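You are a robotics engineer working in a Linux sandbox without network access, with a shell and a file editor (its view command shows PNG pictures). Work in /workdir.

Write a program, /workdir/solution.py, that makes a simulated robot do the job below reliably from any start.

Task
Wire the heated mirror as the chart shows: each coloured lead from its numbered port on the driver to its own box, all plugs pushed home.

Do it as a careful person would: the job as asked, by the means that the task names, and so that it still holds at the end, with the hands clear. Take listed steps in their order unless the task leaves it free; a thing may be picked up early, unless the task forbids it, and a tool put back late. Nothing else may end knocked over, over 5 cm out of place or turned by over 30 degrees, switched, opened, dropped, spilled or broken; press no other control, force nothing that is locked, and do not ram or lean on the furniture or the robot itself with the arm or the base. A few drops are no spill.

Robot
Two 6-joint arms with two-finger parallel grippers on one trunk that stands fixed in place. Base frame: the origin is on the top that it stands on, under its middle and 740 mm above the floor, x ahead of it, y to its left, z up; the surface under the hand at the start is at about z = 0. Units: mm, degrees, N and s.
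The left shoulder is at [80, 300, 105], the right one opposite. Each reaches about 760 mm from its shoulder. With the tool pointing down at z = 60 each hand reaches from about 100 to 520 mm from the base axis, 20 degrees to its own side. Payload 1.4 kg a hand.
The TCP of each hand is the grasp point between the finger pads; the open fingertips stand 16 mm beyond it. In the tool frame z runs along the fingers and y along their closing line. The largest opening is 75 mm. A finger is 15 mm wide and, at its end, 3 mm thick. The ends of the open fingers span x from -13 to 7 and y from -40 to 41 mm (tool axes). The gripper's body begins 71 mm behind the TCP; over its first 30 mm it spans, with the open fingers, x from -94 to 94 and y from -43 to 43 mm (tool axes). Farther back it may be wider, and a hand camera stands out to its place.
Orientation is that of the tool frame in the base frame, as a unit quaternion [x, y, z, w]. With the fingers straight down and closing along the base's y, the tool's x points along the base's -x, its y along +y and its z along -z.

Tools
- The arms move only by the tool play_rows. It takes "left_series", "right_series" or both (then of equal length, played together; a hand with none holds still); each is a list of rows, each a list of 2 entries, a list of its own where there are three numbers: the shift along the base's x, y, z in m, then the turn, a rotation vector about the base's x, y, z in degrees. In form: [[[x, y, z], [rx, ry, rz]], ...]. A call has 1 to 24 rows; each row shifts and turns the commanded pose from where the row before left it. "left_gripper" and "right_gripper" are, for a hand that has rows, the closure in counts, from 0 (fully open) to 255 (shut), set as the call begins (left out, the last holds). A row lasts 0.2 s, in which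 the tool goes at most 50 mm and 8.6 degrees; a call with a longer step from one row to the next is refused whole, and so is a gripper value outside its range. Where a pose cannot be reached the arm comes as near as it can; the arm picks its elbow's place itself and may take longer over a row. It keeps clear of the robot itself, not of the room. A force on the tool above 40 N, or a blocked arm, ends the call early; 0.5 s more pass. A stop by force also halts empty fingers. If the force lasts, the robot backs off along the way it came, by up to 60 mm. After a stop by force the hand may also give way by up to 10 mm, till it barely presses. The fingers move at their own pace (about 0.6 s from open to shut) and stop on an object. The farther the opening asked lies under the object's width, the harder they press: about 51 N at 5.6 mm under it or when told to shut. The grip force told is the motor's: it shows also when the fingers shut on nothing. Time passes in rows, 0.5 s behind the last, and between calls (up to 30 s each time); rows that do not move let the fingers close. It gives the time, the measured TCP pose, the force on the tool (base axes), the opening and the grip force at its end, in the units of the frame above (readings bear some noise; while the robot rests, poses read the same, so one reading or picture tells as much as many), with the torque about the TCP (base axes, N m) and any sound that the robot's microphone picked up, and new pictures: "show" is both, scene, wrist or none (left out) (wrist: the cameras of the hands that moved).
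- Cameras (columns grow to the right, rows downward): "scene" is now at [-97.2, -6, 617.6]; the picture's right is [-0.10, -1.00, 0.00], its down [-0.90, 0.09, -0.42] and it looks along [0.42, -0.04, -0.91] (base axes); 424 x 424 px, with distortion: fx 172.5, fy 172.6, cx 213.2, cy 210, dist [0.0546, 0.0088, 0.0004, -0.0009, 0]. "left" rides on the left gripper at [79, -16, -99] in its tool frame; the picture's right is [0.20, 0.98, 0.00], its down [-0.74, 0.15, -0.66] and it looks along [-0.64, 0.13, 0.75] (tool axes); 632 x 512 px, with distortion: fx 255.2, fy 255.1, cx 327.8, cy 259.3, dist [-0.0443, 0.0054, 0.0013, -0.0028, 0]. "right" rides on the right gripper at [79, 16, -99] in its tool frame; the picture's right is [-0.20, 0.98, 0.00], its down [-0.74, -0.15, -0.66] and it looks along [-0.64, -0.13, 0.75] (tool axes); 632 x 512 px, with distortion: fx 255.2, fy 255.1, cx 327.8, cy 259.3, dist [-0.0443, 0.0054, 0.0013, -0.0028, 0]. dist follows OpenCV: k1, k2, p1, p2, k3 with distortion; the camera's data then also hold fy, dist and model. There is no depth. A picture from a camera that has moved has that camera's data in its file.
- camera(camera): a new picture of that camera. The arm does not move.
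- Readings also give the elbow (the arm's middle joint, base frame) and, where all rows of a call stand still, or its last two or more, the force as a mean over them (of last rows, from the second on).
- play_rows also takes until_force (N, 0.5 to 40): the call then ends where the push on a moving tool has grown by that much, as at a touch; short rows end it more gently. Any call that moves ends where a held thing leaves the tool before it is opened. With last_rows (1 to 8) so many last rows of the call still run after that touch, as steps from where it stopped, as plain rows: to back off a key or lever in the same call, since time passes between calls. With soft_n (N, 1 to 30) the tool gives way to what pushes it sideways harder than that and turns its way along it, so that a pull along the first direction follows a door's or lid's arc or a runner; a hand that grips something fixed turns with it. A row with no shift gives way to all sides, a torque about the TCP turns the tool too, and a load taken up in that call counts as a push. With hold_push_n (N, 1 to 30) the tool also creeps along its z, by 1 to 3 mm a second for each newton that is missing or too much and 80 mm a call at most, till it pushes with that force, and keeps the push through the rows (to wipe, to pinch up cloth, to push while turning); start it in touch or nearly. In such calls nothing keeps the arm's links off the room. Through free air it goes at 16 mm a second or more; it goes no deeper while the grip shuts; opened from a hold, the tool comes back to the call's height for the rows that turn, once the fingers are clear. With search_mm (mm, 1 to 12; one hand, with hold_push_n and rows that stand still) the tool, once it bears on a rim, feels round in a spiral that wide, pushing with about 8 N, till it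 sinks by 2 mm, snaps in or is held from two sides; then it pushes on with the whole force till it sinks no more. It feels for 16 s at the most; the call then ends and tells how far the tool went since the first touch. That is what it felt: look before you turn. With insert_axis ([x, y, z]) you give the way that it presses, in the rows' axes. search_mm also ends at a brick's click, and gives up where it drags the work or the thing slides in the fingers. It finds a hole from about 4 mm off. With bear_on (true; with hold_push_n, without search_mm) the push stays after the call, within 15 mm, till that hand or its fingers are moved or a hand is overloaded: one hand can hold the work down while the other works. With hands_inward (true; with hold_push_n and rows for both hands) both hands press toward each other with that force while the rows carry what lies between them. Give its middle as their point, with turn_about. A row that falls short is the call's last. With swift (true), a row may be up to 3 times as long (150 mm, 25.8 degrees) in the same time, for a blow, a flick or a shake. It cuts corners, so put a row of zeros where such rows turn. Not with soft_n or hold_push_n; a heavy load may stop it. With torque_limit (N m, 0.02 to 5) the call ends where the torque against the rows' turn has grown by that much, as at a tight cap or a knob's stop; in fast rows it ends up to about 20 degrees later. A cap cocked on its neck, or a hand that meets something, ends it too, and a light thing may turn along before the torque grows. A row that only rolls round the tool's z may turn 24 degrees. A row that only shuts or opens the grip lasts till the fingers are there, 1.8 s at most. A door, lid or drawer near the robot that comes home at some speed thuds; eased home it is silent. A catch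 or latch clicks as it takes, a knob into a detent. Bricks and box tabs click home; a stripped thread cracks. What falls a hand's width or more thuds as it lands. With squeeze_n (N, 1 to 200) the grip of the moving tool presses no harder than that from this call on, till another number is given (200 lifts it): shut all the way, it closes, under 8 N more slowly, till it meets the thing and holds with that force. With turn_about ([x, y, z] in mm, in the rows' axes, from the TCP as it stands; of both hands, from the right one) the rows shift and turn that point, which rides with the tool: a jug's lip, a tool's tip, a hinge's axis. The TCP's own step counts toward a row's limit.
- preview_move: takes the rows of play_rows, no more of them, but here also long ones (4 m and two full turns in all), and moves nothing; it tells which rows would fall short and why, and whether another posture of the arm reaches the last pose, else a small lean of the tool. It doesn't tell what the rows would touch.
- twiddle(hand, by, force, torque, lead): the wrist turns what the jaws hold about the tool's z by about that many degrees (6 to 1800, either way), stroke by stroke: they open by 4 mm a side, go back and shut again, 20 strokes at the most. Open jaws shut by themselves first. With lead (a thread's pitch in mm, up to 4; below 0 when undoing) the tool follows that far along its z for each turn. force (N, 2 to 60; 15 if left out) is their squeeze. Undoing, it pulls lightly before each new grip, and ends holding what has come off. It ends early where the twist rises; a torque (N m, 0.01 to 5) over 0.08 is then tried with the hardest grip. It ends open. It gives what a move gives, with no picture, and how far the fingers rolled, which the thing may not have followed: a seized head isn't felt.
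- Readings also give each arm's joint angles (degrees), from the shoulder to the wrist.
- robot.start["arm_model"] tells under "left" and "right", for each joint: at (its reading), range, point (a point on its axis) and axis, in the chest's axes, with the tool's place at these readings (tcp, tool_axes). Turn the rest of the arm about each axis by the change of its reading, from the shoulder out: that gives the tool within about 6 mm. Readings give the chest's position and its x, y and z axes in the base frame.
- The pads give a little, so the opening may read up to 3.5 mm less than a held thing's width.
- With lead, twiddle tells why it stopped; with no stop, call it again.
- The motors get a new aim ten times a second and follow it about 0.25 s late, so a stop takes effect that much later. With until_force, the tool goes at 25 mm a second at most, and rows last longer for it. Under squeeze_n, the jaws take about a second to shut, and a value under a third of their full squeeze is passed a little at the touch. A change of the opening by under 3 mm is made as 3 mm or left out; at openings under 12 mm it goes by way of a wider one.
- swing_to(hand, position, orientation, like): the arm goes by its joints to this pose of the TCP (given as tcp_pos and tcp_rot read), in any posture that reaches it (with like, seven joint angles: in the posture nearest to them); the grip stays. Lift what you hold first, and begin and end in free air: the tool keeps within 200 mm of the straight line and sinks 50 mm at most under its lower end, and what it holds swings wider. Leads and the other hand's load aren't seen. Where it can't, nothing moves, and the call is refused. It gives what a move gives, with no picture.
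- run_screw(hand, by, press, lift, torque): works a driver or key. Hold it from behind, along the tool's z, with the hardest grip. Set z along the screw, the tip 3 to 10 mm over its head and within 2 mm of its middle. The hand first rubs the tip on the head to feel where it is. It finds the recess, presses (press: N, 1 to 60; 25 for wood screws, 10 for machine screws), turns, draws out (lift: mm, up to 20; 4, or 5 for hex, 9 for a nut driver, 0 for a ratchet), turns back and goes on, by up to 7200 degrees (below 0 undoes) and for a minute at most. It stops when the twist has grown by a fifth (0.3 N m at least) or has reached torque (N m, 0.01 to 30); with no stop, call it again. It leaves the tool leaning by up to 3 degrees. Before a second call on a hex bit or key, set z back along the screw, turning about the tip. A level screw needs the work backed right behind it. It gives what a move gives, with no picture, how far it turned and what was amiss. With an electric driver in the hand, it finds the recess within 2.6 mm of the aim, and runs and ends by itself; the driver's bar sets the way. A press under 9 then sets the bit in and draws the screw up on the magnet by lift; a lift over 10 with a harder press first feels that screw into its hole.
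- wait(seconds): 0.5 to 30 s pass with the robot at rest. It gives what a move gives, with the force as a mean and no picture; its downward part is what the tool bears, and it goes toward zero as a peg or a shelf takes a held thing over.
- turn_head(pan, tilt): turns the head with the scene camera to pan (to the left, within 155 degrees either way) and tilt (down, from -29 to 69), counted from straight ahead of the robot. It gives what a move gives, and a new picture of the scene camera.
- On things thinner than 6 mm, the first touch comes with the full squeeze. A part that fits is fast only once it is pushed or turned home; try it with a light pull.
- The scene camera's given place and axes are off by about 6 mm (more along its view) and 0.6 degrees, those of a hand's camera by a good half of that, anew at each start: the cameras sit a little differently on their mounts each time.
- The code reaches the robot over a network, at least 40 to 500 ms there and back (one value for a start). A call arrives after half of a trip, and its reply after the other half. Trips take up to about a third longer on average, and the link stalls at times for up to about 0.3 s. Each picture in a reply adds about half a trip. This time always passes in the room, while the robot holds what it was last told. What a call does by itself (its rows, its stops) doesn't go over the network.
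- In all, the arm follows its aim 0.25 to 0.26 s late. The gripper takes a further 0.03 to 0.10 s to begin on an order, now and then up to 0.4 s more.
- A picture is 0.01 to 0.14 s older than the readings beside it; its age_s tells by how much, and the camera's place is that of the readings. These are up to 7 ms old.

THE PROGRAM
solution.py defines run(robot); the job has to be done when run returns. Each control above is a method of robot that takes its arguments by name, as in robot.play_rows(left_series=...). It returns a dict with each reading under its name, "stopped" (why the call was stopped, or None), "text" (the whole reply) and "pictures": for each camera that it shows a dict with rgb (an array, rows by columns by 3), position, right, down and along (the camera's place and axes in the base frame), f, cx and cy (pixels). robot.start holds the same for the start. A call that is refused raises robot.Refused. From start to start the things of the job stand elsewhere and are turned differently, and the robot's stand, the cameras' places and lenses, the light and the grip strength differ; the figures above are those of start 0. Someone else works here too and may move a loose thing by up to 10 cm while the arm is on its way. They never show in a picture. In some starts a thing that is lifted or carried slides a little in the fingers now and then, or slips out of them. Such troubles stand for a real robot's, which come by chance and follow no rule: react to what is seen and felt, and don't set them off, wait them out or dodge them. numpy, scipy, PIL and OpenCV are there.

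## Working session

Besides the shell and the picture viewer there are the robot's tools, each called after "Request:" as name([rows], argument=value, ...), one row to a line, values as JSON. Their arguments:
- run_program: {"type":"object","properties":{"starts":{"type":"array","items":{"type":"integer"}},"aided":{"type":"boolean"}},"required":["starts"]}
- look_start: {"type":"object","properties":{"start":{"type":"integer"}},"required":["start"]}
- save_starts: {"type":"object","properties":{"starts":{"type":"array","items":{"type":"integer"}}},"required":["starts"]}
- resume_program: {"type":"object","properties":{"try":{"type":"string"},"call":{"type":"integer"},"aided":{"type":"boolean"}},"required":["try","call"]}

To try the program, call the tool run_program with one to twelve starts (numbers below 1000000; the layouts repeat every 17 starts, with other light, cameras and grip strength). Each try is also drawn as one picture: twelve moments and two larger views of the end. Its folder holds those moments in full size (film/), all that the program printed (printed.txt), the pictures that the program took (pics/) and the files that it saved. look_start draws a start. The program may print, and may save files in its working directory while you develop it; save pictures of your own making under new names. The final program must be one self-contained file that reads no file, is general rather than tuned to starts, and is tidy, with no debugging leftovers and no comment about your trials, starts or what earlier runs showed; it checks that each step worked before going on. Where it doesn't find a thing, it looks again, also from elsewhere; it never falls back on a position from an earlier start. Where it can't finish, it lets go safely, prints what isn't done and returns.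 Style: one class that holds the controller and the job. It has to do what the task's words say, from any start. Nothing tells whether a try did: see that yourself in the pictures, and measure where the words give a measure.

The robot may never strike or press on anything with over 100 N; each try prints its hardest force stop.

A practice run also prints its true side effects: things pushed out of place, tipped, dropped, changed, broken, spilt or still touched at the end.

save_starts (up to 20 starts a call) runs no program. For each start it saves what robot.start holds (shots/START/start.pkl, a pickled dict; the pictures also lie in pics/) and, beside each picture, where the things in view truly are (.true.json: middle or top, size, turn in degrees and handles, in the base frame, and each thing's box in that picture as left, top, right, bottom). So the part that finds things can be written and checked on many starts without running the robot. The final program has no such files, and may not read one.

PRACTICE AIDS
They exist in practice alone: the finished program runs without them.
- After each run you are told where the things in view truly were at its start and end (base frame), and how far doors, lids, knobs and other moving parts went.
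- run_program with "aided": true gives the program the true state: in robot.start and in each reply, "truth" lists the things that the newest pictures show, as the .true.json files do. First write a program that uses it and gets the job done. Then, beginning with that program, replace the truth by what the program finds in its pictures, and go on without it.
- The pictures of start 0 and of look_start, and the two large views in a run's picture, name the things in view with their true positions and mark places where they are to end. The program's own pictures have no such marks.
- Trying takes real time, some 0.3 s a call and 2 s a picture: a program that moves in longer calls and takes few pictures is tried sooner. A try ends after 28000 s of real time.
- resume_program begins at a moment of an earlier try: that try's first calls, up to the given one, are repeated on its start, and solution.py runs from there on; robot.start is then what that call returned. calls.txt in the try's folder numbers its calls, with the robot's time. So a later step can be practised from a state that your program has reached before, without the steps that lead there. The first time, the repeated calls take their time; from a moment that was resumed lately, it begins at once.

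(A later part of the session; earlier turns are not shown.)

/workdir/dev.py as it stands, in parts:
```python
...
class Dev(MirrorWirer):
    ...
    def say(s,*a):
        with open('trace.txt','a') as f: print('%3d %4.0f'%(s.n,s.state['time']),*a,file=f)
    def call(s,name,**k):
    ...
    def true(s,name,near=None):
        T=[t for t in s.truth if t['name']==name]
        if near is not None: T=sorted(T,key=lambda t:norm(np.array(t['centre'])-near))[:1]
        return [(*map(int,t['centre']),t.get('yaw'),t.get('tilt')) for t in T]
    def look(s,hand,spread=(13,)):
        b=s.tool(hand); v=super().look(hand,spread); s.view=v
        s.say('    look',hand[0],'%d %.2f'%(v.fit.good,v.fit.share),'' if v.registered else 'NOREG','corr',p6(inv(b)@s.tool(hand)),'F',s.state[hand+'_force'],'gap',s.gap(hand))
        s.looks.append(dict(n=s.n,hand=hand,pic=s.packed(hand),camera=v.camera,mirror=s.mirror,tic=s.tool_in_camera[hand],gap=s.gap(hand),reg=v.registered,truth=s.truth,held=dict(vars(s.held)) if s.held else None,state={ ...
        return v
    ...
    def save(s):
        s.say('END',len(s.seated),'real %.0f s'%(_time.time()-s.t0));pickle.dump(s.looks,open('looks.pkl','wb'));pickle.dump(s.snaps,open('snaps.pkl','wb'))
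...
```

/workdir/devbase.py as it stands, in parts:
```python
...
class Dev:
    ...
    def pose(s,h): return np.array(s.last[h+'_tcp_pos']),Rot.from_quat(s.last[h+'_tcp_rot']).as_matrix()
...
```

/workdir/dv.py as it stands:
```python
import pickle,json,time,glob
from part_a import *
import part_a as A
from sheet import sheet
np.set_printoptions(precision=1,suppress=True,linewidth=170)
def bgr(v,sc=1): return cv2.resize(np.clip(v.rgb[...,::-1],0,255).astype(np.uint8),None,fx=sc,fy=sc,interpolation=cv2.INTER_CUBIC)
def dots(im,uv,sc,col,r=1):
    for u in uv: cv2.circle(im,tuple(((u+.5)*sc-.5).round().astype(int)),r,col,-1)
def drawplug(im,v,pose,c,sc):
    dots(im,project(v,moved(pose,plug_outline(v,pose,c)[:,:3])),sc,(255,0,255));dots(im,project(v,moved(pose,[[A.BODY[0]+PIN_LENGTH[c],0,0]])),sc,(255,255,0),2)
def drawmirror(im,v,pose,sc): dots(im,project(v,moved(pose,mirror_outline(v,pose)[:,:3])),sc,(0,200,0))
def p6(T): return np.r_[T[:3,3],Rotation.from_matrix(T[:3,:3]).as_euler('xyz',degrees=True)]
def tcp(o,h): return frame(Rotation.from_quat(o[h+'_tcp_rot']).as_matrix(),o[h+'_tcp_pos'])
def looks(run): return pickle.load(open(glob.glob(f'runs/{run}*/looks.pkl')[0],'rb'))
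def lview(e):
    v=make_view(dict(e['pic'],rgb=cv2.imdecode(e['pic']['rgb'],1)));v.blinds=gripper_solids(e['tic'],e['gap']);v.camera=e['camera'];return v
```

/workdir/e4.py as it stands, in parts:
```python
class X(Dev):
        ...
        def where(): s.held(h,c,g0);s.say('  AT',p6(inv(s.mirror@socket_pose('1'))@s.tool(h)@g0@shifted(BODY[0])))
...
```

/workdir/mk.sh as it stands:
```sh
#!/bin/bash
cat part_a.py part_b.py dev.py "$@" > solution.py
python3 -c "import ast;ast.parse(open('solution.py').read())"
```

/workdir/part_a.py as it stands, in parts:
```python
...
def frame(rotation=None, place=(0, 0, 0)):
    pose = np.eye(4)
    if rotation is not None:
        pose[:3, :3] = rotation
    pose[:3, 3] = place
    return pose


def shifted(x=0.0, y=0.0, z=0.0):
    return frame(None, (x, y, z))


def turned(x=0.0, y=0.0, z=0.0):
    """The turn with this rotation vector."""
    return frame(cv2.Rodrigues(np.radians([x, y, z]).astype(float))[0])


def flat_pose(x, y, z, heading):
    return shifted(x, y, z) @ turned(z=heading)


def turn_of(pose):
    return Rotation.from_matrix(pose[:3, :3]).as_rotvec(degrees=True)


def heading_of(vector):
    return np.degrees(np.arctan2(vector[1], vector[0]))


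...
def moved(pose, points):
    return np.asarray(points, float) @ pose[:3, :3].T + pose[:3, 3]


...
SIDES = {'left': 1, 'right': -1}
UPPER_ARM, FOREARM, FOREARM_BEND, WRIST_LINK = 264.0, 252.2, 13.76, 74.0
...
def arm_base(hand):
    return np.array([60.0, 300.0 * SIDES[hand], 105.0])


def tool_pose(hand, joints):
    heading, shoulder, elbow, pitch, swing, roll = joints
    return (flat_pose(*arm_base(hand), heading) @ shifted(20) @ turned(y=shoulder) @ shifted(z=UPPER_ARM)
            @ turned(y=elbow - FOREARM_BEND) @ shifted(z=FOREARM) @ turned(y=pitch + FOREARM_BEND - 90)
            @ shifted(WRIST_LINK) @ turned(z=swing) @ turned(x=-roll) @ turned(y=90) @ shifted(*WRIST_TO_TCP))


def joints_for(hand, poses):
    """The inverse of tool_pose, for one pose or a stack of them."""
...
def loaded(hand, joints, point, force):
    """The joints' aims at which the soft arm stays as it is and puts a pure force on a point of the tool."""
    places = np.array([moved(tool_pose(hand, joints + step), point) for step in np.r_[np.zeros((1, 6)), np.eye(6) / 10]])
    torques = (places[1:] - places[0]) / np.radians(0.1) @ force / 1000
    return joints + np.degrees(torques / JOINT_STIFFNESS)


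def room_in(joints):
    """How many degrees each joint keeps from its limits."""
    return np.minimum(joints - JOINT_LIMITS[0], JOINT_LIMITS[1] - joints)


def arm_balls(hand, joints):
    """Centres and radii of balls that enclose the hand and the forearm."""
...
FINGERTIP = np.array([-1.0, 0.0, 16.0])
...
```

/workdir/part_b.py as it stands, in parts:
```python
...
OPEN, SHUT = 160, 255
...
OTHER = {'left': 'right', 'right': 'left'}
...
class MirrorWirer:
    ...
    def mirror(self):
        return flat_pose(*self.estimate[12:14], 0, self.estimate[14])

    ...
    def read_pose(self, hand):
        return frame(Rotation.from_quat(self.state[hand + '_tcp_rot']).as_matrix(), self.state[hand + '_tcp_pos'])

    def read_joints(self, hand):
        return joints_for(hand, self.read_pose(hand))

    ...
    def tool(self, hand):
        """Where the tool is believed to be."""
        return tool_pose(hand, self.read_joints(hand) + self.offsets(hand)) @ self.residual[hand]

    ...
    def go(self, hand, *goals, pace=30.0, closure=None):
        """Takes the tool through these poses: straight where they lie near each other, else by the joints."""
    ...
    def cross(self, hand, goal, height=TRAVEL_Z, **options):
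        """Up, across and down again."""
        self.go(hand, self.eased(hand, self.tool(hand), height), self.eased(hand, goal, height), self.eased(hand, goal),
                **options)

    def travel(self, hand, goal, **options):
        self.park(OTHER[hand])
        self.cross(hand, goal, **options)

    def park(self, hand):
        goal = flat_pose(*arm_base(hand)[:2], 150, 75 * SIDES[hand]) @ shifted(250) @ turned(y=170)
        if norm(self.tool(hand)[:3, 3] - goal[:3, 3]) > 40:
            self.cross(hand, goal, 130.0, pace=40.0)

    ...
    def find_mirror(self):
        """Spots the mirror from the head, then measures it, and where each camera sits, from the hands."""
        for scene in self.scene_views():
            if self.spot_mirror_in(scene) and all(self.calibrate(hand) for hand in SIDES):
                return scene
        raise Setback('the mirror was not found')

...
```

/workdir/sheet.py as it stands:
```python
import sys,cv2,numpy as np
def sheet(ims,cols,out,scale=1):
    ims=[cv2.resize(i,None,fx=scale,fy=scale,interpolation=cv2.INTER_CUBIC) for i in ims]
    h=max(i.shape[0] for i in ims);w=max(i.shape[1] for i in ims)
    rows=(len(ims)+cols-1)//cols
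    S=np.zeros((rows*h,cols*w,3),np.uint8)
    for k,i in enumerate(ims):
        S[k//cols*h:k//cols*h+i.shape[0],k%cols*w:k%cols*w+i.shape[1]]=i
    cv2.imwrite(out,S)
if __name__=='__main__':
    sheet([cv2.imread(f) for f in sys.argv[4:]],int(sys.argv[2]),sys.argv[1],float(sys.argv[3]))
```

```bash
cd /workdir; awk '$1>=86' runs/020_start5/trace.txt | grep -v ' look \|CRASH' | sed -E 's/\[ +/[/g; s/ +/ /g' | cut -c1-900
```

```text
 87 165 at [-31.4 12.1 39. 0.3 0.2 0.4] true [-31.6 12.3 39.1] 90 held [-0.8 0.1 0.6 -1.6] 
 92 178 braced left [2.1, -2.3, 22.2]
 93 178 at [-31.7 11.8 38.7 0.3 0.3 0.4] true [-31.6 12.3 39.1] 90 held [-1.1 0.1 0.7 -0.1] 
 95 180 at [-30.5 0.3 -1.1 0.3 0.3 0. ] true [-30. 0.2 -1.1] 90 held [-0. -0.2 0.3 -0.8] 
 95 180 poses [333.2 -161.7 50. 156.2 20.6 160.6] [244. -63.5 65.8 -178.9 1.6 -168.2] [18.3 -8.6 134.3 23.9 6.9 -35.3] [-57.8 32.8 75.5 70.1 1.1 69.6] [2.0, -3.3, 21.8]
 96 180 push28 {'stopped': None, 'right hand would fall short': 'row 9, 10, 11, 12, 13, 14 (row 9: the arm would meet the other arm; short by 4.0 mm and 1.0 degrees; no clear posture reaches the last pose from here; it does with the tool turned by [2.0, 13.0, 7.0] degrees about the base axes)', 'truth': [{'name': 'yellow lead', 'centre': [239.0, -193.0, 21.0], 'corners': [[324.0, -160.0, 32.0], [279.0, -118.0, 17.0], [176.0, -234.0, 20.0], [201.0, -263.0, 15.0]], 'top_z': 33.0}, {'name': 'yellow plug', 'centre': [345.0, -164.0, 32.0], 'size': [13.0, 13.0, 48.0], 'yaw': -101.0, 'tilt': 90, 'foot_top_z': [24.0, 41.0]}, {'name': 'yellow plug', 'centre': [294.0, -103.0, 21.0], 'size': [13.0, 13.0, 48.0], 'yaw': -45.0, 'tilt': 101, 'foot_top_z': [10.0, 32.0]}, {'name': 'blue lead', 'centre': [396.0, 195.0, 11.0], 'corners': [[482.0, 187.0, 10.0], [305.0, 239.0, 15.0], [295.0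, 198.0, 15.0], [4
 97 180 press20more {'stopped': None, 'left hand would fall short': 'row 3, 4, 5, 6, 7, 8, 9, 10 (row 3: the arm would meet the other arm; short by 4.0 mm and 1.0 degrees; no clear posture reaches the last pose from here; it does with the tool turned by [-15.0, -3.0, 0.0] degrees about the base axes)', 'truth': [{'name': 'yellow lead', 'centre': [239.0, -193.0, 21.0], 'corners': [[324.0, -160.0, 32.0], [279.0, -118.0, 17.0], [176.0, -234.0, 20.0], [201.0, -263.0, 15.0]], 'top_z': 33.0}, {'name': 'yellow plug', 'centre': [345.0, -164.0, 32.0], 'size': [13.0, 13.0, 48.0], 'yaw': -101.0, 'tilt': 90, 'foot_top_z': [24.0, 41.0]}, {'name': 'yellow plug', 'centre': [294.0, -103.0, 21.0], 'size': [13.0, 13.0, 48.0], 'yaw': -45.0, 'tilt': 101, 'foot_top_z': [10.0, 32.0]}, {'name': 'blue lead', 'centre': [396.0, 195.0, 11.0], 'corners': [[482.0, 187.0, 10.0], [305.0, 239.0, 15.0], [295.0, 198.0, 1
 98 180 down {'stopped': None, 'left hand would fall short': 'row 3, 4, 5, 6, 7, 8, 9, 10, 11, 12, 13, 14, 15, 16, 17, 18, 19, 20 (row 3: the arm would meet the other arm; short by 9.0 mm and 0.0 degrees; another posture of the arm reaches the last pose)', 'truth': [{'name': 'yellow lead', 'centre': [239.0, -193.0, 21.0], 'corners': [[324.0, -160.0, 32.0], [279.0, -118.0, 17.0], [176.0, -234.0, 20.0], [201.0, -263.0, 15.0]], 'top_z': 33.0}, {'name': 'yellow plug', 'centre': [345.0, -164.0, 32.0], 'size': [13.0, 13.0, 48.0], 'yaw': -101.0, 'tilt': 90, 'foot_top_z': [24.0, 41.0]}, {'name': 'yellow plug', 'centre': [294.0, -103.0, 21.0], 'size': [13.0, 13.0, 48.0], 'yaw': -45.0, 'tilt': 101, 'foot_top_z': [10.0, 32.0]}, {'name': 'blue lead', 'centre': [396.0, 195.0, 11.0], 'corners': [[482.0, 187.0, 10.0], [305.0, 239.0, 15.0], [295.0, 198.0, 15.0], [467.0, 159.0, 10.0]],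 'top_z': 15.0}, {'
102 190 push28 alone {'stopped': None, 'every row is in reach': '', 'truth': [{'name': 'yellow lead', 'centre': [239.0, -193.0, 21.0], 'corners': [[323.0, -160.0, 32.0], [279.0, -118.0, 17.0], [176.0, -234.0, 19.0], [201.0, -263.0, 15.0]], 'top_z': 33.0}, {'name': 'yellow plug', 'centre': [345.0, -164.0, 32.0], 'size': [13.0, 13.0, 48.0], 'yaw': -101.0, 'tilt': 90, 'foot_top_z': [24.0, 40.0]}, {'name': 'yellow plug', 'centre': [294.0, -103.0, 21.0], 'size': [13.0, 13.0, 48.0], 'yaw': -45.0, 'tilt': 101, 'foot_top_z': [10.0, 32.0]}, {'name': 'blue lead', 'centre': [396.0, 195.0, 11.0], 'corners': [[482.0, 187.0, 10.0], [305.0, 239.0, 15.0], [295.0, 198.0, 15.0], [467.0, 159.0, 10.0]], 'top_z': 15.0}, {'name': 'blue plug', 'centre': [282.0, 245.0, 15.0], 'size': [13.0, 13.0, 52.0], 'yaw': -104.0, 'tilt': 90, 'foot_top_z': [8.0, 21.0]}, {'name': 'blue plug', 'centre': [272.0, 204.0, 15.0], 
103 190 down right {'stopped': None, 'every row is in reach': '', 'truth': [{'name': 'yellow lead', 'centre': [239.0, -193.0, 21.0], 'corners': [[323.0, -160.0, 32.0], [279.0, -118.0, 17.0], [176.0, -234.0, 19.0], [201.0, -263.0, 15.0]], 'top_z': 33.0}, {'name': 'yellow plug', 'centre': [345.0, -164.0, 32.0], 'size': [13.0, 13.0, 48.0], 'yaw': -101.0, 'tilt': 90, 'foot_top_z': [24.0, 40.0]}, {'name': 'yellow plug', 'centre': [294.0, -103.0, 21.0], 'size': [13.0, 13.0, 48.0], 'yaw': -45.0, 'tilt': 101, 'foot_top_z': [10.0, 32.0]}, {'name': 'blue lead', 'centre': [396.0, 195.0, 11.0], 'corners': [[482.0, 187.0, 10.0], [305.0, 239.0, 15.0], [295.0, 198.0, 15.0], [467.0, 159.0, 10.0]], 'top_z': 15.0}, {'name': 'blue plug', 'centre': [282.0, 245.0, 15.0], 'size': [13.0, 13.0, 52.0], 'yaw': -104.0, 'tilt': 90, 'foot_top_z': [8.0, 21.0]}, {'name': 'blue plug', 'centre': [272.0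, 204.0, 15.0], 's
104 190 down left {'stopped': None, 'every row is in reach': '', 'truth': [{'name': 'yellow lead', 'centre': [239.0, -193.0, 21.0], 'corners': [[323.0, -160.0, 32.0], [279.0, -118.0, 17.0], [176.0, -234.0, 19.0], [201.0, -263.0, 15.0]], 'top_z': 33.0}, {'name': 'yellow plug', 'centre': [345.0, -164.0, 32.0], 'size': [13.0, 13.0, 48.0], 'yaw': -101.0, 'tilt': 90, 'foot_top_z': [24.0, 40.0]}, {'name': 'yellow plug', 'centre': [294.0, -103.0, 21.0], 'size': [13.0, 13.0, 48.0], 'yaw': -45.0, 'tilt': 101, 'foot_top_z': [10.0, 32.0]}, {'name': 'blue lead', 'centre': [396.0, 195.0, 11.0], 'corners': [[482.0, 187.0, 10.0], [305.0, 239.0, 15.0], [295.0, 198.0, 15.0], [467.0, 159.0, 10.0]], 'top_z': 15.0}, {'name': 'blue plug', 'centre': [282.0, 245.0, 15.0], 'size': [13.0, 13.0, 52.0], 'yaw': -104.0, 'tilt': 90, 'foot_top_z': [8.0, 21.0]}, {'name': 'blue plug', 'centre': [272.0, 204.0, 15.0], 'si
105 190 both {'stopped': None, 'left hand would fall short': 'row 2, 3, 4 (row 2: joint 4 at its end (1 is at the shoulder); short by 156.0 mm and 0.0 degrees; no clear posture reaches the last pose from here)', 'truth': [{'name': 'yellow lead', 'centre': [239.0, -193.0, 21.0], 'corners': [[323.0, -160.0, 32.0], [279.0, -118.0, 17.0], [176.0, -234.0, 19.0], [201.0, -263.0, 15.0]], 'top_z': 33.0}, {'name': 'yellow plug', 'centre': [345.0, -164.0, 32.0], 'size': [13.0, 13.0, 48.0], 'yaw': -101.0, 'tilt': 90, 'foot_top_z': [24.0, 40.0]}, {'name': 'yellow plug', 'centre': [294.0, -103.0, 21.0], 'size': [13.0, 13.0, 48.0], 'yaw': -45.0, 'tilt': 101, 'foot_top_z': [10.0, 32.0]}, {'name': 'blue lead', 'centre': [396.0, 195.0, 11.0], 'corners': [[482.0, 187.0, 10.0], [305.0, 239.0, 15.0], [295.0, 198.0, 15.0], [467.0, 159.0, 10.0]], 'top_z': 15.0}, {'name': 'blue plug', 'centre':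 [282.0, 245.0, 
105 190 END 0 real 68 s
```

```bash
cd /workdir; cat > e7.py <<'EOF'

import re
def rows_of(P): return [[((b[:3,3]-a[:3,3])/1000).tolist(),turn_of(b@inv(a)).tolist()] for a,b in zip(P,P[1:])]
def run(robot):
    s=Dev(robot)
    try:
        if robot.start['left_tcp_pos'][0]>397 and robot.start['left_tcp_pos'][0]<398.2: sampling(s)
        else: friction(s)
    except Exception: s.say('CRASH',traceback.format_exc()[-700:].replace('\n',' | '))
    finally: s.save()
def sampling(s):
    for h in SIDES: s.park(h)
    rng=np.random.default_rng(0);data=[]
    def rnd(h,p):
        return flat_pose(*p,heading_of(p-arm_base(h)))@turned(x=rng.normal()*14,y=-8+rng.normal()*20)@turned(z=rng.uniform(-115,115))@turned(y=180)
    while len(data)<700:
        a,b=('left','right') if rng.random()<.5 else('right','left')
        pa=np.array([rng.uniform(130,480),rng.uniform(-330,330),rng.uniform(-30,130)]);A=rnd(a,pa);qa=joints_for(a,A)
        if room_in(qa).min()<3: continue
        pb=pa+np.array([rng.normal()*110,rng.normal()*30,0]);pb[2]=rng.uniform(-30,130)
        d=np.array([rng.normal()*.4,SIDES[b],0]);d/=norm(d);B=rnd(b,pb+d*150)
        Bs=[frame(B[:3,:3],pb+d*t) for t in np.linspace(330,-50,21)];qb=joints_for(b,np.array(Bs));ok=room_in(qb).min(1)>3
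        n=int(np.argmin(np.r_[ok,False]))
        if n<12: continue
        PA=[tool_pose(a,q) for q in np.linspace(s.read_joints(a),qa,5)]+[A]*(n-1)
        PB=[tool_pose(b,q) for q in np.linspace(s.read_joints(b),qb[0],5)]+Bs[1:n]
        try: o=s.robot.preview_move(**{a+'_series':rows_of(PA),b+'_series':rows_of(PB)})
        except s.robot.Refused as e: s.say('REF',e);continue
        data.append(dict(a=a,b=b,PA=PA,PB=PB,out={k:v for k,v in o.items() if k not in('truth','pictures')}))
    pickle.dump((data,s.robot.start['arm_model']),open('prev.pkl','wb'))
def friction(s):
    s.find_mirror();L='left' if s.mirror[1,3]>0 else 'right';s.park(OTHER[L]);dn=np.array([0,0,-1.]);ax=s.mirror[:3,0]
    def prof(F,up,hold,down): return np.r_[np.linspace(0,F,up+1),[F]*hold,np.linspace(F,0,down+1)[1:]]
    def trial(tag,Fs):
        q=s.read_joints(L);P=[tool_pose(L,loaded(L,q,FINGERTIP,F)) for F in Fs];t=s.state['time'];b=s.read_pose(L)
        o=s.call('play_rows',**{L+'_series':rows_of(P)})
        s.say(tag,'dt %.1f'%(o['time']-t),'lead %.0f'%max(norm((p-P[0])[:3,3]) for p in P),'moved',(s.read_pose(L)-b)[:3,3],'F',o[L+'_force'])
    def settle():
        point=moved(s.mirror,(100,0,53));pose=flat_pose(*point,heading_of(point-arm_base(L)))@turned(y=-10)@turned(y=180)@shifted(*-FINGERTIP)
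        s.cross(L,shifted(z=15)@pose,60.,closure=SHUT);s.look(L,(13,39));point=moved(s.mirror,(100,0,53));pose[:3,3]+=point-moved(pose,FINGERTIP)
        s.go(L,shifted(z=-4)@pose,pace=8.)
    def rep():
        s.look(L,(13,39));s.say('  mirror',s.estimate[12:],s.true('heated mirror'),'tip',moved(inv(s.mirror)@s.tool(L),FINGERTIP))
    s.travel(L,shifted(z=120)@s.mirror@turned(y=180));settle();rep()
    for tag,a in (('N24 hold',(24,4,14,4)),('N28 hold',(28,4,14,4)),('N32 slow',(32,18,1,5)),('N32 hold',(32,4,14,4))):
        trial(tag,[f*dn for f in prof(*a)])
    rep()
    for N,T in ((10,8),(10,12),(10,16),(20,12),(20,16),(20,20),(20,24),(20,28),(15,20)):
        settle();rep()
        n=np.r_[0,.33,.66,[1]*17,.66,.33,0]*N;t=np.r_[0,0,0,prof(T,7,2,7),0,0,0]
        trial('N%d T%d'%(N,T),[a*dn-b*ax for a,b in zip(n,t)]);rep()
    s.park(L)
EOF
./mk.sh e7.py
```

```text
(no output)
```

Request:
run_program(starts=[0,13], aided=true)

```text
start 0: the program ran to its end; ended at 205 s after 702 calls; force stops 0; side effects: none; picture: runs/021_start0/film.png
truly, at the start (base frame, mm): yellow lead middle [384.0, -384.0, 11.0]; yellow plug middle [262.0, -372.0, 15.0], turned -86.0 degrees; yellow plug middle [265.0, -414.0, 15.0], turned -86.0 degrees; blue lead middle [352.0, 390.0, 11.0]; blue plug middle [230.0, 365.0, 15.0], turned -88.0 degrees; red lead middle [390.0, -468.0, 11.0]; red plug middle [268.0, -456.0, 15.0], turned -86.0 degrees; red plug middle [271.0, -498.0, 15.0], turned -86.0 degrees; green lead middle [355.0, 306.0, 11.0]; green plug middle [234.0, 323.0, 15.0], turned -88.0 degrees; green plug middle [235.0, 281.0, 15.0], turned -88.0 degrees; lead board middle [324.0, 347.0, 4.0], turned -88.0 degrees; cable board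 middle [357.0, -429.0, 4.0], turned -86.0 degrees; wiring chart middle [612.0, 290.0, 133.0], turned -92.0 degrees; heated mirror middle [288.0, -26.0, 27.0], turned -101.0 degrees; folded green t-shirt middle [615.0, -499.0, 10.0], turned -1.0 degrees
truly, at the end (base frame, mm): yellow lead middle [384.0, -384.0, 11.0]; yellow plug middle [262.0, -372.0, 15.0], turned -86.0 degrees; yellow plug middle [265.0, -414.0, 15.0], turned -86.0 degrees; blue lead middle [352.0, 390.0, 11.0]; blue plug middle [229.0, 407.0, 15.0], turned -88.0 degrees; blue plug middle [230.0, 365.0, 15.0], turned -88.0 degrees; red lead middle [390.0, -468.0, 11.0]; red plug middle [268.0, -456.0, 15.0], turned -86.0 degrees; red plug middle [271.0, -498.0, 15.0], turned -86.0 degrees; green lead middle [355.0, 306.0, 11.0]; green plug middle [234.0, 323.0, 15.0], turned -88.0 degrees; green plug middle [235.0, 281.0, 15.0], turned -88.0 degrees; cable board middle [357.0, -429.0, 4.0], turned -86.0 degrees; lead board middle [324.0, 347.0, 4.0], turned -88.0 degrees

start 13: the program ran to its end; ended at 184 s after 702 calls; force stops 0; side effects: none; picture: runs/021_start13/film.png
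truly, at the start (base frame, mm): yellow lead middle [328.0, -247.0, 11.0]; yellow plug middle [213.0, -203.0, 15.0], turned -101.0 degrees; yellow plug middle [205.0, -244.0, 15.0], turned -101.0 degrees; blue lead middle [342.0, 496.0, 11.0]; blue plug middle [226.0, 539.0, 15.0], turned -101.0 degrees; blue plug middle [218.0, 498.0, 15.0], turned -101.0 degrees; red lead middle [312.0, -329.0, 11.0]; red plug middle [197.0, -285.0, 15.0], turned -101.0 degrees; red plug middle [189.0, -327.0, 15.0], turned -101.0 degrees; green lead middle [327.0, 413.0, 11.0]; cable board middle [290.0, -282.0, 4.0], turned -101.0 degrees; folded blue t-shirt middle [568.0, -347.0, 31.0], turned 1.0 degrees; wiring chart middle [577.0, 413.0, 133.0], turned -89.0 degrees; folded green t-shirt middle [565.0, -349.0, 10.0], turned -1.0 degrees; lead board middle [305.0, 460.0, 4.0], turned -101.0 degrees; heated mirror middle [279.0, 69.0, 27.0], turned -93.0 degrees
truly, at the end (base frame, mm): yellow lead middle [328.0, -247.0, 11.0]; yellow plug middle [213.0, -203.0, 15.0], turned -101.0 degrees; yellow plug middle [205.0, -244.0, 15.0], turned -101.0 degrees; blue lead middle [342.0, 496.0, 11.0]; red lead middle [312.0, -329.0, 11.0]; red plug middle [197.0, -285.0, 15.0], turned -101.0 degrees; red plug middle [189.0, -327.0, 15.0], turned -101.0 degrees; green lead middle [327.0, 413.0, 11.0]; green plug middle [212.0, 456.0, 15.0], turned -101.0 degrees; green plug middle [204.0, 415.0, 15.0], turned -101.0 degrees; lead board middle [305.0, 460.0, 4.0], turned -101.0 degrees; cable board middle [290.0, -282.0, 4.0], turned -101.0 degrees
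```

```bash
cd /workdir; cat runs/021_start13/trace.txt | grep -v ' look ' | sed -E 's/\[ +/[/g; s/ +/ /g' | cut -c1-300; tail -3 runs/021_start0/trace.txt | cut -c1-300
```

```text
 2 7 END 0 real 222 s
  2    7 END 0 real 232 s
```

```bash
cd /workdir; sed -i "s/if robot.start\['left_tcp_pos'\]\[0\]>397.*: sampling(s)/if 0: sampling(s)/" e7.py; ./mk.sh e7.py; python3 - <<'EOF'
import pickle,collections,re
D,am=pickle.load(open('runs/021_start0/prev.pkl','rb'))
c=collections.Counter()
for d in D:
    ks=[k for k in d['out'] if 'short' in k]
    c[tuple((('A' if k.startswith(d['a']) else 'B'),re.search(r'\(row \d+: ([^;]*)',d['out'][k]).group(1)[:30],int(re.search(r'\(row (\d+)',d['out'][k]).group(1))>4) for k in ks)]+=1
for k,v in c.most_common(12):print(v,k)
for d in D[:4]: print(d['out']['text'][:420])
EOF
```

```text
385 (('B', 'the arm would meet the other a', True),)
134 ()
97 (('B', "the arm would meet the robot's", False),)
41 (('B', "the arm would meet the robot's", True),)
10 (('A', "the arm would meet the robot's", False),)
8 (('B', 'the arm would meet the other a', True), ('A', "the arm would meet the robot's", False))
8 (('A', "the arm would meet the robot's", False), ('B', 'the arm would meet the other a', True))
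3 (('B', "the arm would meet the robot's", False), ('A', "the arm would meet the robot's", False))
3 (('A', "the arm would meet the robot's", False), ('B', "the arm would meet the robot's", False))
3 (('B', "the arm would meet the robot's", True), ('A', "the arm would meet the robot's", False))
2 (('B', "the arm would meet the robot's", False), ('A', 'the arm would meet the other a', False))
2 (('A', "the arm would meet the robot's", False), ('B', "the arm would meet the robot's", True))
left hand would fall short: row 15, 16, 17, 18, 19, 20, 21, 22 (row 15: the arm would meet the other arm; short by 4.0 mm and 0.0 degrees; another posture of the arm reaches the last pose)
right hand would fall short: row 4, 5, 6, 7, 8, 9, 10, 11, 12, 13, 14, 15, 16, 17, 18, 19, 20, 21, 22 (row 4: the arm would meet the robot's body; short by 11.0 mm and 4.0 degrees; no clear posture reaches the last pose from here; 
right hand would fall short: row 15, 16 (row 15: the arm would meet the other arm; short by 7.0 mm and 0.0 degrees; another posture of the arm reaches the last pose)
left hand would fall short: row 21, 22, 23 (row 21: the arm would meet the other arm; short by 21.0 mm and 0.0 degrees; another posture of the arm reaches the last pose)
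right hand would fall short: row 4, 5, 6, 19, 20, 21, 22 (row 4: the arm would meet the robot's body; short by 51.0 mm and 19.0 degrees; another posture of the arm reaches the last pose)
```

Request:
run_program(starts=[13], aided=true)

```text
start 13: the program ran to its end; ended at 156 s after 78 calls; force stops 3, the hardest at 252 N; side effects: none; picture: runs/022_start13/film.png
truly, at the start (base frame, mm): yellow lead middle [328.0, -247.0, 11.0]; yellow plug middle [213.0, -203.0, 15.0], turned -101.0 degrees; yellow plug middle [205.0, -244.0, 15.0], turned -101.0 degrees; blue lead middle [342.0, 496.0, 11.0]; blue plug middle [226.0, 539.0, 15.0], turned -101.0 degrees; blue plug middle [218.0, 498.0, 15.0], turned -101.0 degrees; red lead middle [312.0, -329.0, 11.0]; red plug middle [197.0, -285.0, 15.0], turned -101.0 degrees; red plug middle [189.0, -327.0, 15.0], turned -101.0 degrees; green lead middle [327.0, 413.0, 11.0]; cable board middle [290.0, -282.0, 4.0], turned -101.0 degrees; folded blue t-shirt middle [568.0, -347.0, 31.0], turned 1.0 degrees; wiring chart middle [577.0, 413.0, 133.0], turned -89.0 degrees; folded green t-shirt middle [565.0, -349.0, 10.0], turned -1.0 degrees; lead board middle [305.0, 460.0, 4.0], turned -101.0 degrees; heated mirror middle [279.0, 69.0, 27.0], turned -93.0 degrees
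truly, at the end (base frame, mm): yellow lead middle [328.0, -247.0, 11.0]; yellow plug middle [213.0, -203.0, 15.0], turned -101.0 degrees; yellow plug middle [205.0, -244.0, 15.0], turned -101.0 degrees; blue lead middle [342.0, 496.0, 11.0]; blue plug middle [218.0, 498.0, 15.0], turned -101.0 degrees; red lead middle [312.0, -329.0, 11.0]; red plug middle [197.0, -285.0, 15.0], turned -101.0 degrees; red plug middle [189.0, -327.0, 15.0], turned -101.0 degrees; green lead middle [327.0, 413.0, 11.0]; green plug middle [212.0, 456.0, 15.0], turned -101.0 degrees; green plug middle [204.0, 415.0, 15.0], turned -101.0 degrees; lead board middle [305.0, 460.0, 4.0], turned -101.0 degrees; cable board middle [290.0, -282.0, 4.0], turned -101.0 degrees
```

```bash
cd /workdir; cat runs/022_start13/trace.txt | grep -v ' look ' | sed -E 's/\[ +/[/g; s/ +/ /g' | cut -c1-250
```

```text
 18 46 mirror [291.5 80.9 0.7] [(279, 69, 27, -93.0, 0)] tip [102.7 3.2 54.8]
 19 52 N24 hold dt 5.7 lead 74 moved [-1. -0.9 -0.1] F [-3.6, 1.0, 1.7]
 20 57 N28 hold dt 5.2 lead 86 moved [0. -0.4 0.3] F [6.6, -2.2, 4.8]
 21 63 N32 slow dt 5.6 lead 98 moved [0.8 1.1 -0.2] F [3.6, -2.7, 5.0]
 22 68 N32 hold dt 5.2 lead 98 moved [0.2 0. 0. ] F [-0.4, -0.3, 1.9]
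 23 68 mirror [291.1 81.4 0.6] [(279, 69, 27, -93.0, 0)] tip [102.8 3.2 54.7]
 27 72 mirror [290.8 81.7 0.4] [(279, 69, 27, -93.0, 0)] tip [101.7 -0.1 54.8]
 28 77 N10 T8 dt 5.7 lead 66 moved [-0.2 0.5 -0.2] F [-2.8, 2.4, 1.1]
 29 77 mirror [290.7 81.9 0.4] [(279, 69, 27, -93.0, 0)] tip [101.3 -0.3 54.8]
 33 81 mirror [290.6 81.9 0.3] [(279, 69, 27, -93.0, 0)] tip [99.2 -0.7 54.9]
 34 87 N10 T12 dt 5.8 lead 86 moved [-6. 0. -0.2] F [-9.3, 3.2, 1.0]
 35 87 mirror [290.6 82. 0.4] [(279, 69, 27, -93.0, 0)] tip [91.5 -2.3 54.7]
 39 90 mirror [290.6 82.1 0.4] [(279, 69, 27, -93.0, 0)] tip [104.4 -0.2 55. ]
 40 96 N10 T16 dt 5.7 lead 109 moved [-36.4 11.1 -12.7] F [-2.9, -1.5, -2.7]
 41 96 mirror [290.7 82.5 0.2] [(279, 69, 27, -93.0, 0)] tip [63.1 10. 40.1]
 45 101 mirror [290.5 82.6 0.2] [(279, 69, 27, -93.0, 0)] tip [109. 4.2 55.9]
 46 107 N20 T12 dt 5.9 lead 113 moved [-0.4 0.7 -0.8] F [-3.7, 1.9, -1.6]
 47 107 mirror [290.5 82.7 0.2] [(279, 69, 27, -93.0, 0)] tip [108. 3.7 55. ]
 51 111 mirror [290.5 82.6 0.2] [(279, 69, 27, -93.0, 0)] tip [99.9 -0.5 54.8]
 52 116 N20 T16 dt 5.8 lead 123 moved [-1.4 0.6 0.5] F [6.6, -5.0, 4.7]
 53 116 mirror [290.5 82.6 0.2] [(279, 69, 27, -93.0, 0)] tip [97.9 -0.9 54.7]
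 57 120 mirror [290.6 82.6 0.2] [(279, 69, 27, -93.0, 0)] tip [101.5 -0.3 54.9]
 58 126 N20 T20 dt 5.8 lead 142 moved [-13.4 -1.1 0. ] F [-7.1, 3.1, -2.2]
 59 126 mirror [290.8 82.8 0.2] [(279, 69, 27, -93.0, 0)] tip [86.6 -2.9 54.6]
 63 130 mirror [290.7 82.7 0.1] [(279, 69, 27, -93.0, 0)] tip [108.6 4.8 55. ]
 64 134 STOP stopped in row 12 (left hand): the force on the tool passed its limit at 65 N (the readings are from after the stop); the commanded pose is now the measured one
 64 134 N20 T24 dt 3.7 lead 165 moved [-41. -5.6 -7.5] F [-1.7, 0.7, 0.4]
 65 134 mirror [291. 82.4 0.1] [(280, 69, 27, -93.0, 0)] tip [62.5 -2.6 44.5]
 69 138 mirror [291. 82.5 0.1] [(280, 69, 27, -93.0, 0)] tip [106.1 0.1 54.9]
 70 142 STOP stopped in row 11 (left hand): the force on the tool passed its limit at 53 N (the readings are from after the stop); the commanded pose is now the measured one
 70 142 TEXT ['left hand out of reach, approached as far as the arm can: row 10 (row 10: joint 4 at its end (1 is at the shoulder); short by 4.0 mm and 1.0 degrees)']
 70 142 N20 T28 dt 3.5 lead 181 moved [-49.3 2. -17.7] F [0.6, -0.5, -0.9]
 71 142 mirror [279.9 87.6 -0.8] [(280, 69, 27, -93.0, 0)] tip [64.9 -4.2 43. ]
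 75 146 mirror [290.9 83.5 -0.1] [(280, 69, 27, -93.0, 0)] tip [100.6 1. 54.8]
 76 150 STOP stopped in row 14 (left hand): the force on the tool passed its limit at 252 N (the readings are from after the stop); the commanded pose is now the measured on
 76 150 N15 T20 dt 4.0 lead 136 moved [-105.5 27.7 -35.3] F [0.0, -0.7, 0.6]
 77 150 mirror [290.7 83.7 -0.4] [(280, 69, 27, -93.0, 0)] tip [-10.6 26.6 16.7]
 78 156 END 0 real 149 s
```

```bash
cd /workdir
cat > t20.py <<'EOF'
from dv import *
import re
from scipy.optimize import least_squares
D,am=pickle.load(open('runs/021_start0/prev.pkl','rb'))
S=[];body=[];bodyok=[]
for d in D:
    ks=[k for k in d['out'] if 'short' in k]
    a,b=d['a'],d['b']
    if not ks: S.append((a,d['PA'][-1],b,d['PB'][-1],1));bodyok+=[(a,d['PA'][-1]),(b,d['PB'][-1])];continue
    if len(ks)>1 or not ks[0].startswith(b): continue
    m=re.search(r'\(row (\d+): ([^;]*); short by ([\d.]+)',d['out'][ks[0]]);k=int(m.group(1))
    if k<=4: continue
    P=d['PB'][k].copy();u=P[:3,3]-d['PB'][k-1][:3,3];P[:3,3]-=u/norm(u)*min(float(m.group(3)),19)
    if 'other arm' in m.group(2): S.append((a,d['PA'][-1],b,P,0));bodyok+=[(a,d['PA'][-1]),(b,P)]
    else: body.append((b,P))
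def frames(h,P):
    q=joints_for(h,P);F1=flat_pose(*arm_base(h),q[0])@shifted(20)@turned(y=q[1])@shifted(z=UPPER_ARM);F2=F1@turned(y=q[2]-A.FOREARM_BEND)@shifted(z=FOREARM)
    return P,F1[:3,3],F2[:3,3],moved(P,-A.WRIST_TO_TCP)
if __name__=='__main__':
    cl=lambda X,Y:(norm(X[:,None,:3]-Y[:,:3],axis=2)-X[:,3:]-Y[:,3]).min()
    c=np.array([cl(arm_balls(a,joints_for(a,Pa)),arm_balls(b,joints_for(b,Pb))) for a,Pa,b,Pb,f in S]);fl=np.array([x[4] for x in S])
    print('old model at boundary',np.percentile(c[fl==0],[2,10,50,90,98]),'free',np.percentile(c[fl==1],[2,10,50]))
    for h,P in body[:14]: print(h,p6(P),joints_for(h,P))
    Fa=[frames(a,Pa) for a,Pa,b,Pb,f in S];Fb=[frames(b,Pb) for a,Pa,b,Pb,f in S]
    pack=lambda F:[np.array([f[i] for f in F]) for i in range(4)]
    Fa,Fb=pack(Fa),pack(Fb)
    T0=np.array([(0,0,20),(-10,-45,40),(-50,-90,50),(0,-90,50),(70,-100,45),(-44,-150,50)],float)
    def balls(F,p):
        T=p[:18].reshape(6,3);P,E,W,V=F
        t=np.einsum('nij,kj->nki',P[:,:3,:3],np.c_[T[:,0],0*T[:,0],T[:,1]])+P[:,None,:3,3]
        f=np.stack([W+(E-W)*s for s in (0,.25,.5,.75,1)]+[(W+V)/2],1)
        return np.concatenate([t,f],1),np.r_[T[:,2],p[18],p[19],p[19],p[19],p[20],p[21]]
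    def clear(p,tau=3):
        X,r=balls(Fa,p);Y,_=balls(Fb,p);d=norm(X[:,:,None]-Y[:,None],axis=3)-r[:,None]-r
        d=d.reshape(len(d),-1);m=d.min(1);return m-tau*np.log(np.exp(-(d-m[:,None])/tau).sum(1)) if tau else m
    p0=np.r_[T0.ravel(),50,50,55,50]
    def res(p): c=clear(p);return np.r_[np.where(fl==0,c,np.minimum(c,0)),(p-p0)*.15]
    p=least_squares(res,p0,loss='soft_l1',f_scale=5).x;c=clear(p,0)
    print(p[:18].reshape(6,3),p[18:]);print(np.percentile(c[fl==0],[1,5,25,50,75,95,99]),np.percentile(c[fl==1],[1,5,25]))
EOF
python3 t20.py
```

```text
old model at boundary [-65.2 -45.5   7.3  48.6  67.2] free [-68.2 -46.7  -1.1]
left [115.1  45.5  42.7 178.6   8.1  52.7] [-81.6   0.9 121.9  50.6  -4.8 -45.3]
left [ 218.3  354.9   19.2 -163.9   14.  -130.5] [ 34.9 -29.  151.4  40.  -12.1  14.5]
left [166.3 399.6  55.9 153.9 -10.  162.1] [  3.4 -25.2 146.1  58.1  27.8 -23.8]
right [  47.5 -398.2   56.7 -175.9    3.4   67.1] [-96.4 -31.6 142.4  67.   -4.9 -16.6]
right [ 153.9 -408.9   46.5 -168.    -3.4 -131. ] [-24.1 -40.6 150.4  59.6  -6.6  74. ]
left [192.6 358.7  41.1 171.8  22.8 125.6] [ 32.6 -38.7 148.9  59.7 -22.1 -83.4]
right [ 143.1 -342.9   -0.5  154.7    8.3 -169.5] [-42.8 -10.8 148.   59.3  21.1  58.3]
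right [ 188.8 -255.8   40.3  162.8    8.6 -138.9] [  6.6 -17.2 139.3  60.9  18.9  36.3]
left [243.1 298.9  70.7 166.2  18.4 145.6] [-10.5 -33.  141.3  49.4   5.4 -22.6]
right [ 160.8 -457.7   16.9 -169.5    8.1  134.9] [-47.8 -12.4 140.7  43.1 -10.1   2.7]
right [ 169.9 -384.9  -11.5  162.6   -7.2  100. ] [-65.2 -10.4 150.7  42.   18.6 -15.5]
left [199.7 370.4  80.1 163.2  29.5 157.8] [ 26.  -54.2 148.1  53.7  -9.2 -41.1]
right [ 163.4 -390.6   73.5 -175.9    0.6  165.4] [-31.4 -22.1 134.   66.3  -3.7  16.9]
right [  16.2  -68.5   87.9  166.7    8.9 -133.4] [ 90.9 -15.7 127.   53.    3.4 -43.7]
[[  -3.7   36.8   18.2]
 [ -24.5  -42.     9.9]
 [ -46.4  -60.5   30.7]
 [  24.6  -66.7    1.9]
 [ 138.5  -89.4   -5. ]
 [ -44.7 -140.5   63.7]] [29.1 13.4 85.3 72.9]
[-37.6 -21.4  -6.6   1.5  12.3  41.6  55.6] [-35.  -14.4  -0.4]
```

```bash
cd /workdir; python3 - <<'EOF'
s=open('e7.py').read()
s=s.replace("if 0: sampling(s)","if 1: sampling(s)").replace("np.random.default_rng(0)","np.random.default_rng(int(robot_seed(s)))")
s=s.replace("while len(data)<700:\n","""while len(data)<250:
        b='left' if rng.random()<.5 else 'right';ang=np.radians(rng.uniform(-100,50))*SIDES[b];d=np.array([np.cos(ang),np.sin(ang),0])
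        pb=arm_base(b)*[1,1,0]+[0,0,rng.uniform(-20,140)]+np.array([-d[1],d[0],0])*rng.normal()*40;B=rnd(b,pb+d*200)
        Bs=[frame(B[:3,:3],pb+d*t) for t in np.linspace(290,60,21)];qb=joints_for(b,np.array(Bs));ok=room_in(qb).min(1)>2
        n=int(np.argmin(np.r_[ok,False]))
        if n<12: continue
        PB=[tool_pose(b,q) for q in np.linspace(s.read_joints(b),qb[0],5)]+Bs[1:n]
        try: o=s.robot.preview_move(**{b+'_series':rows_of(PB)})
        except s.robot.Refused as e: continue
        data.append(dict(a=OTHER[b],b=b,PA=[s.read_pose(OTHER[b])],PB=PB,out={k:v for k,v in o.items() if k not in('truth','pictures')}))
    while len(data)<900:
""")
s=s.replace("        if n<12: continue\n        PA=","        if n<12 or min(norm(P[:2,3]-arm_base(h)[:2]) for h,P in((a,A),(b,Bs[0])))<200: continue\n        PA=")
s+="\ndef robot_seed(s): return s.robot.start['pictures']['scene']['rgb'].sum()\n"
open('e7.py','w').write(s)
EOF
./mk.sh e7.py
```

```text
(no output)
```

Request:
run_program(starts=[1,2], aided=true)

```text
start 1: the program ran to its end; ended at 164 s after 902 calls; force stops 0; side effects: none; picture: runs/023_start1/film.png
truly, at the start (base frame, mm): yellow lead middle [365.0, -542.0, 11.0]; yellow plug middle [247.0, -509.0, 15.0], turned -96.0 degrees; yellow plug middle [243.0, -551.0, 15.0], turned -96.0 degrees; blue lead middle [392.0, 275.0, 11.0]; blue plug middle [278.0, 326.0, 15.0], turned -104.0 degrees; blue plug middle [268.0, 286.0, 15.0], turned -104.0 degrees; red lead middle [357.0, -625.0, 11.0]; red plug middle [238.0, -593.0, 15.0], turned -96.0 degrees; red plug middle [234.0, -634.0, 15.0], turned -96.0 degrees; green lead middle [371.0, 194.0, 11.0]; green plug middle [260.0, 244.0, 15.0], turned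 -104.0 degrees; green plug middle [249.0, 204.0, 15.0], turned -104.0 degrees; lead board middle [353.0, 242.0, 4.0], turned -104.0 degrees; heated mirror middle [294.0, -132.0, 27.0], turned -89.0 degrees; wiring chart middle [634.0, 183.0, 133.0], turned -90.0 degrees; small red t-shirt middle [612.0, -190.0, 22.0], its own corners (two of the hem, then the upper outer ends) [[561.0, -213.0, 3.0], [616.0, -184.0, 2.0], [644.0, -252.0, 1.0], [568.0, -75.0, 2.0]], the middle of its top edge [657.0, -155.0, 2.0], 22% lying open
truly, at the end (base frame, mm): yellow lead middle [365.0, -542.0, 11.0]; yellow plug middle [247.0, -509.0, 15.0], turned -96.0 degrees; yellow plug middle [243.0, -551.0, 15.0], turned -96.0 degrees; blue lead middle [392.0, 275.0, 11.0]; blue plug middle [278.0, 326.0, 15.0], turned -104.0 degrees; blue plug middle [268.0, 286.0, 15.0], turned -104.0 degrees; red lead middle [357.0, -625.0, 11.0]; red plug middle [238.0, -593.0, 15.0], turned -96.0 degrees; red plug middle [234.0, -634.0, 15.0], turned -96.0 degrees; green lead middle [371.0, 194.0, 11.0]; green plug middle [260.0, 244.0, 15.0], turned -104.0 degrees; green plug middle [249.0, 204.0, 15.0], turned -104.0 degrees; cable board middle [331.0, -581.0, 4.0], turned -96.0 degrees; lead board middle [353.0, 242.0, 4.0], turned -104.0 degrees

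start 2: the program ran to its end; ended at 123 s after 902 calls; force stops 0; side effects: none; picture: runs/023_start2/film.png
truly, at the start (base frame, mm): yellow lead middle [371.0, -308.0, 11.0]; yellow plug middle [250.0, -287.0, 15.0], turned -90.0 degrees; yellow plug middle [250.0, -329.0, 15.0], turned -90.0 degrees; blue lead middle [379.0, 544.0, 11.0]; blue plug middle [263.0, 590.0, 15.0], turned -102.0 degrees; blue plug middle [254.0, 549.0, 15.0], turned -102.0 degrees; red lead middle [371.0, -392.0, 11.0]; red plug middle [251.0, -371.0, 15.0], turned -90.0 degrees; red plug middle [251.0, -413.0, 15.0], turned -90.0 degrees; green lead middle [361.0, 462.0, 11.0]; green plug middle [248.0, 507.0, 15.0], turned -102.0 degrees; cable board middle [341.0, -350.0, 4.0], turned -90.0 degrees; folded blue t-shirt middle [618.0, -347.0, 31.0], turned 1.0 degrees; lead board middle [341.0, 509.0, 4.0], turned -102.0 degrees; folded green t-shirt middle [615.0, -349.0, 10.0], turned -1.0 degrees; wiring chart middle [620.0, 441.0, 133.0], turned -88.0 degrees
truly, at the end (base frame, mm): yellow lead middle [371.0, -308.0, 11.0]; yellow plug middle [250.0, -287.0, 15.0], turned -90.0 degrees; yellow plug middle [250.0, -329.0, 15.0], turned -90.0 degrees; blue lead middle [379.0, 544.0, 11.0]; red lead middle [371.0, -392.0, 11.0]; red plug middle [251.0, -371.0, 15.0], turned -90.0 degrees; red plug middle [251.0, -413.0, 15.0], turned -90.0 degrees; green lead middle [361.0, 462.0, 11.0]; green plug middle [248.0, 507.0, 15.0], turned -102.0 degrees; green plug middle [239.0, 466.0, 15.0], turned -102.0 degrees; lead board middle [341.0, 509.0, 4.0], turned -102.0 degrees; cable board middle [341.0, -350.0, 4.0], turned -90.0 degrees
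```

```bash
cd /workdir; cat > t21.py <<'EOF'
from dv import *
import re
from scipy.optimize import least_squares
D=[]
for f in ['runs/021_start0','runs/023_start1','runs/023_start2']: D+=pickle.load(open(f+'/prev.pkl','rb'))[0]
S=[];body=[]
for d in D:
    ks=[k for k in d['out'] if 'short' in k];a,b=d['a'],d['b'];two=len(d['PA'])>1
    if not ks:
        if two: S.append((a,d['PA'][-1],b,d['PB'][-1],1))
        else: body.append((b,d['PB'][-1],1))
        continue
    if len(ks)>1 or not ks[0].startswith(b): continue
    m=re.search(r'\(row (\d+): ([^;]*); short by ([\d.]+)',d['out'][ks[0]]);k=int(m.group(1))
    if k<=4: continue
    P=d['PB'][k].copy();u=P[:3,3]-d['PB'][k-1][:3,3];P[:3,3]-=u*.5
    if 'other arm' in m.group(2): S.append((a,d['PA'][-1],b,P,0))
    elif 'body' in m.group(2): body.append((b,P,0))
def frames(h,P):
    q=joints_for(h,P);F1=flat_pose(*arm_base(h),q[0])@shifted(20)@turned(y=q[1])@shifted(z=UPPER_ARM);F2=F1@turned(y=q[2]-A.FOREARM_BEND)@shifted(z=FOREARM)
    return P,F1[:3,3],F2[:3,3],moved(P,-A.WRIST_TO_TCP),np.array(SIDES[h]),flat_pose(*arm_base(h),q[0])[:3,:3],arm_base(h)
pack=lambda F:[np.array([f[i] for f in F]) for i in range(7)]
Fa=pack([frames(a,Pa) for a,Pa,b,Pb,f in S]);Fb=pack([frames(b,Pb) for a,Pa,b,Pb,f in S]);fl=np.array([x[4] for x in S])
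Fc=pack([frames(b,P) for b,P,f in body]);flc=np.array([x[2] for x in body])
print(len(S),fl.sum(),len(body),flc.sum())
T0=np.array([(0,0,0,22),(-10,0,-45,30),(-60,0,-80,35),(-10,0,-90,40),(40,0,-90,30),(85,16,-105,30),(-44,0,-130,40),(-44,0,-170,40)],float);n=len(T0)
def balls(F,p):
    T=p[:4*n].reshape(n,4);P,E,W,V,sd=F[:5];L=np.tile(T[:,:3],(len(P),1,1));L[:,:,1]*=-sd[:,None]
    t=np.einsum('nij,nkj->nki',P[:,:3,:3],L)+P[:,None,:3,3];o=p[4*n:]
    f=np.stack([W+(E-W)*s for s in (0,.2,.4,.6,.8,1)]+[(W+V)/2],1)
    return np.concatenate([t,f],1),np.r_[T[:,3],o[:7]]
def smin(d,tau):
    d=d.reshape(len(d),-1);m=d.min(1);return m-tau*np.log(np.exp(-(d-m[:,None])/tau).sum(1)) if tau else m
def clear(p,tau):
    X,r=balls(Fa,p);Y,_=balls(Fb,p);return smin(norm(X[:,:,None]-Y[:,None],axis=3)-r[:,None]-r,tau)
def clearb(p,tau):
    X,r=balls(Fc,p);o=p[4*n+7:];c=Fc[6]+np.einsum('nij,j->ni',Fc[5],[o[0],0,0])
    own=np.stack([c*[1,1,0]+[0,0,z] for z in (0,35,70,105)],1)
    d1=norm(X[:,:n,None]-own[:,None],axis=3)-r[:n,None]-o[1:5]
    d2=(norm(X[:,:n,:2]-[o[5],0],axis=2)-r[:n]-o[6])[...,None]
    return smin(np.concatenate([d1,d2],2),tau)
p0=np.r_[T0.ravel(),40,35,35,35,35,45,40, 0,70,60,60,60,-60,50]
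p=p0
for tau in (6,2):
    def res(p):
        c=clear(p,tau);b=clearb(p,tau);return np.r_[np.where(fl==0,c,np.minimum(c,0)),np.where(flc==0,b,np.minimum(b,0)),(p-p0)*.15]
    p=least_squares(res,p,loss='soft_l1',f_scale=5,max_nfev=30).x
c=clear(p,0);b=clearb(p,0)
print(p[:4*n].reshape(n,4),p[4*n:]);print(np.percentile(c[fl==0],[1,5,25,50,75,95,99]),np.percentile(c[fl==1],[1,5,25]));print(np.percentile(b[flc==0],[1,5,25,50,75,95,99]),np.percentile(b[flc==1],[1,5,25]))
EOF
time python3 t21.py
```

```text
1703 463 552 42
[[ -18.7   32.5   28.2   17.4]
 [ -10.4  -56.7  -30.4   13.1]
 [-102.7   52.3 -100.7   21. ]
 [   4.4   52.4  -72.4   16.1]
 [  18.8  -37.1  -88.7   14.1]
 [  85.6   15.7  -90.8   18. ]
 [ -19.8   81.9 -157.5   12.2]
 [-103.6  -58.8 -133.9   22.8]] [18.5 36.4 24.  31.  35.  92.6 45.2 21.  22.4 52.4 27.4 45.5 46.2 19.1]
[-27.8 -17.9  -6.4   1.2   9.7  25.5  44.1] [-20.7 -13.4  -0.9]
[-32.2 -20.9  -6.9   0.1   8.2  21.6  38.6] [-36.9  -5.1   8.2]
real	1m8.970s
user	1m1.066s
sys	0m11.543s
```

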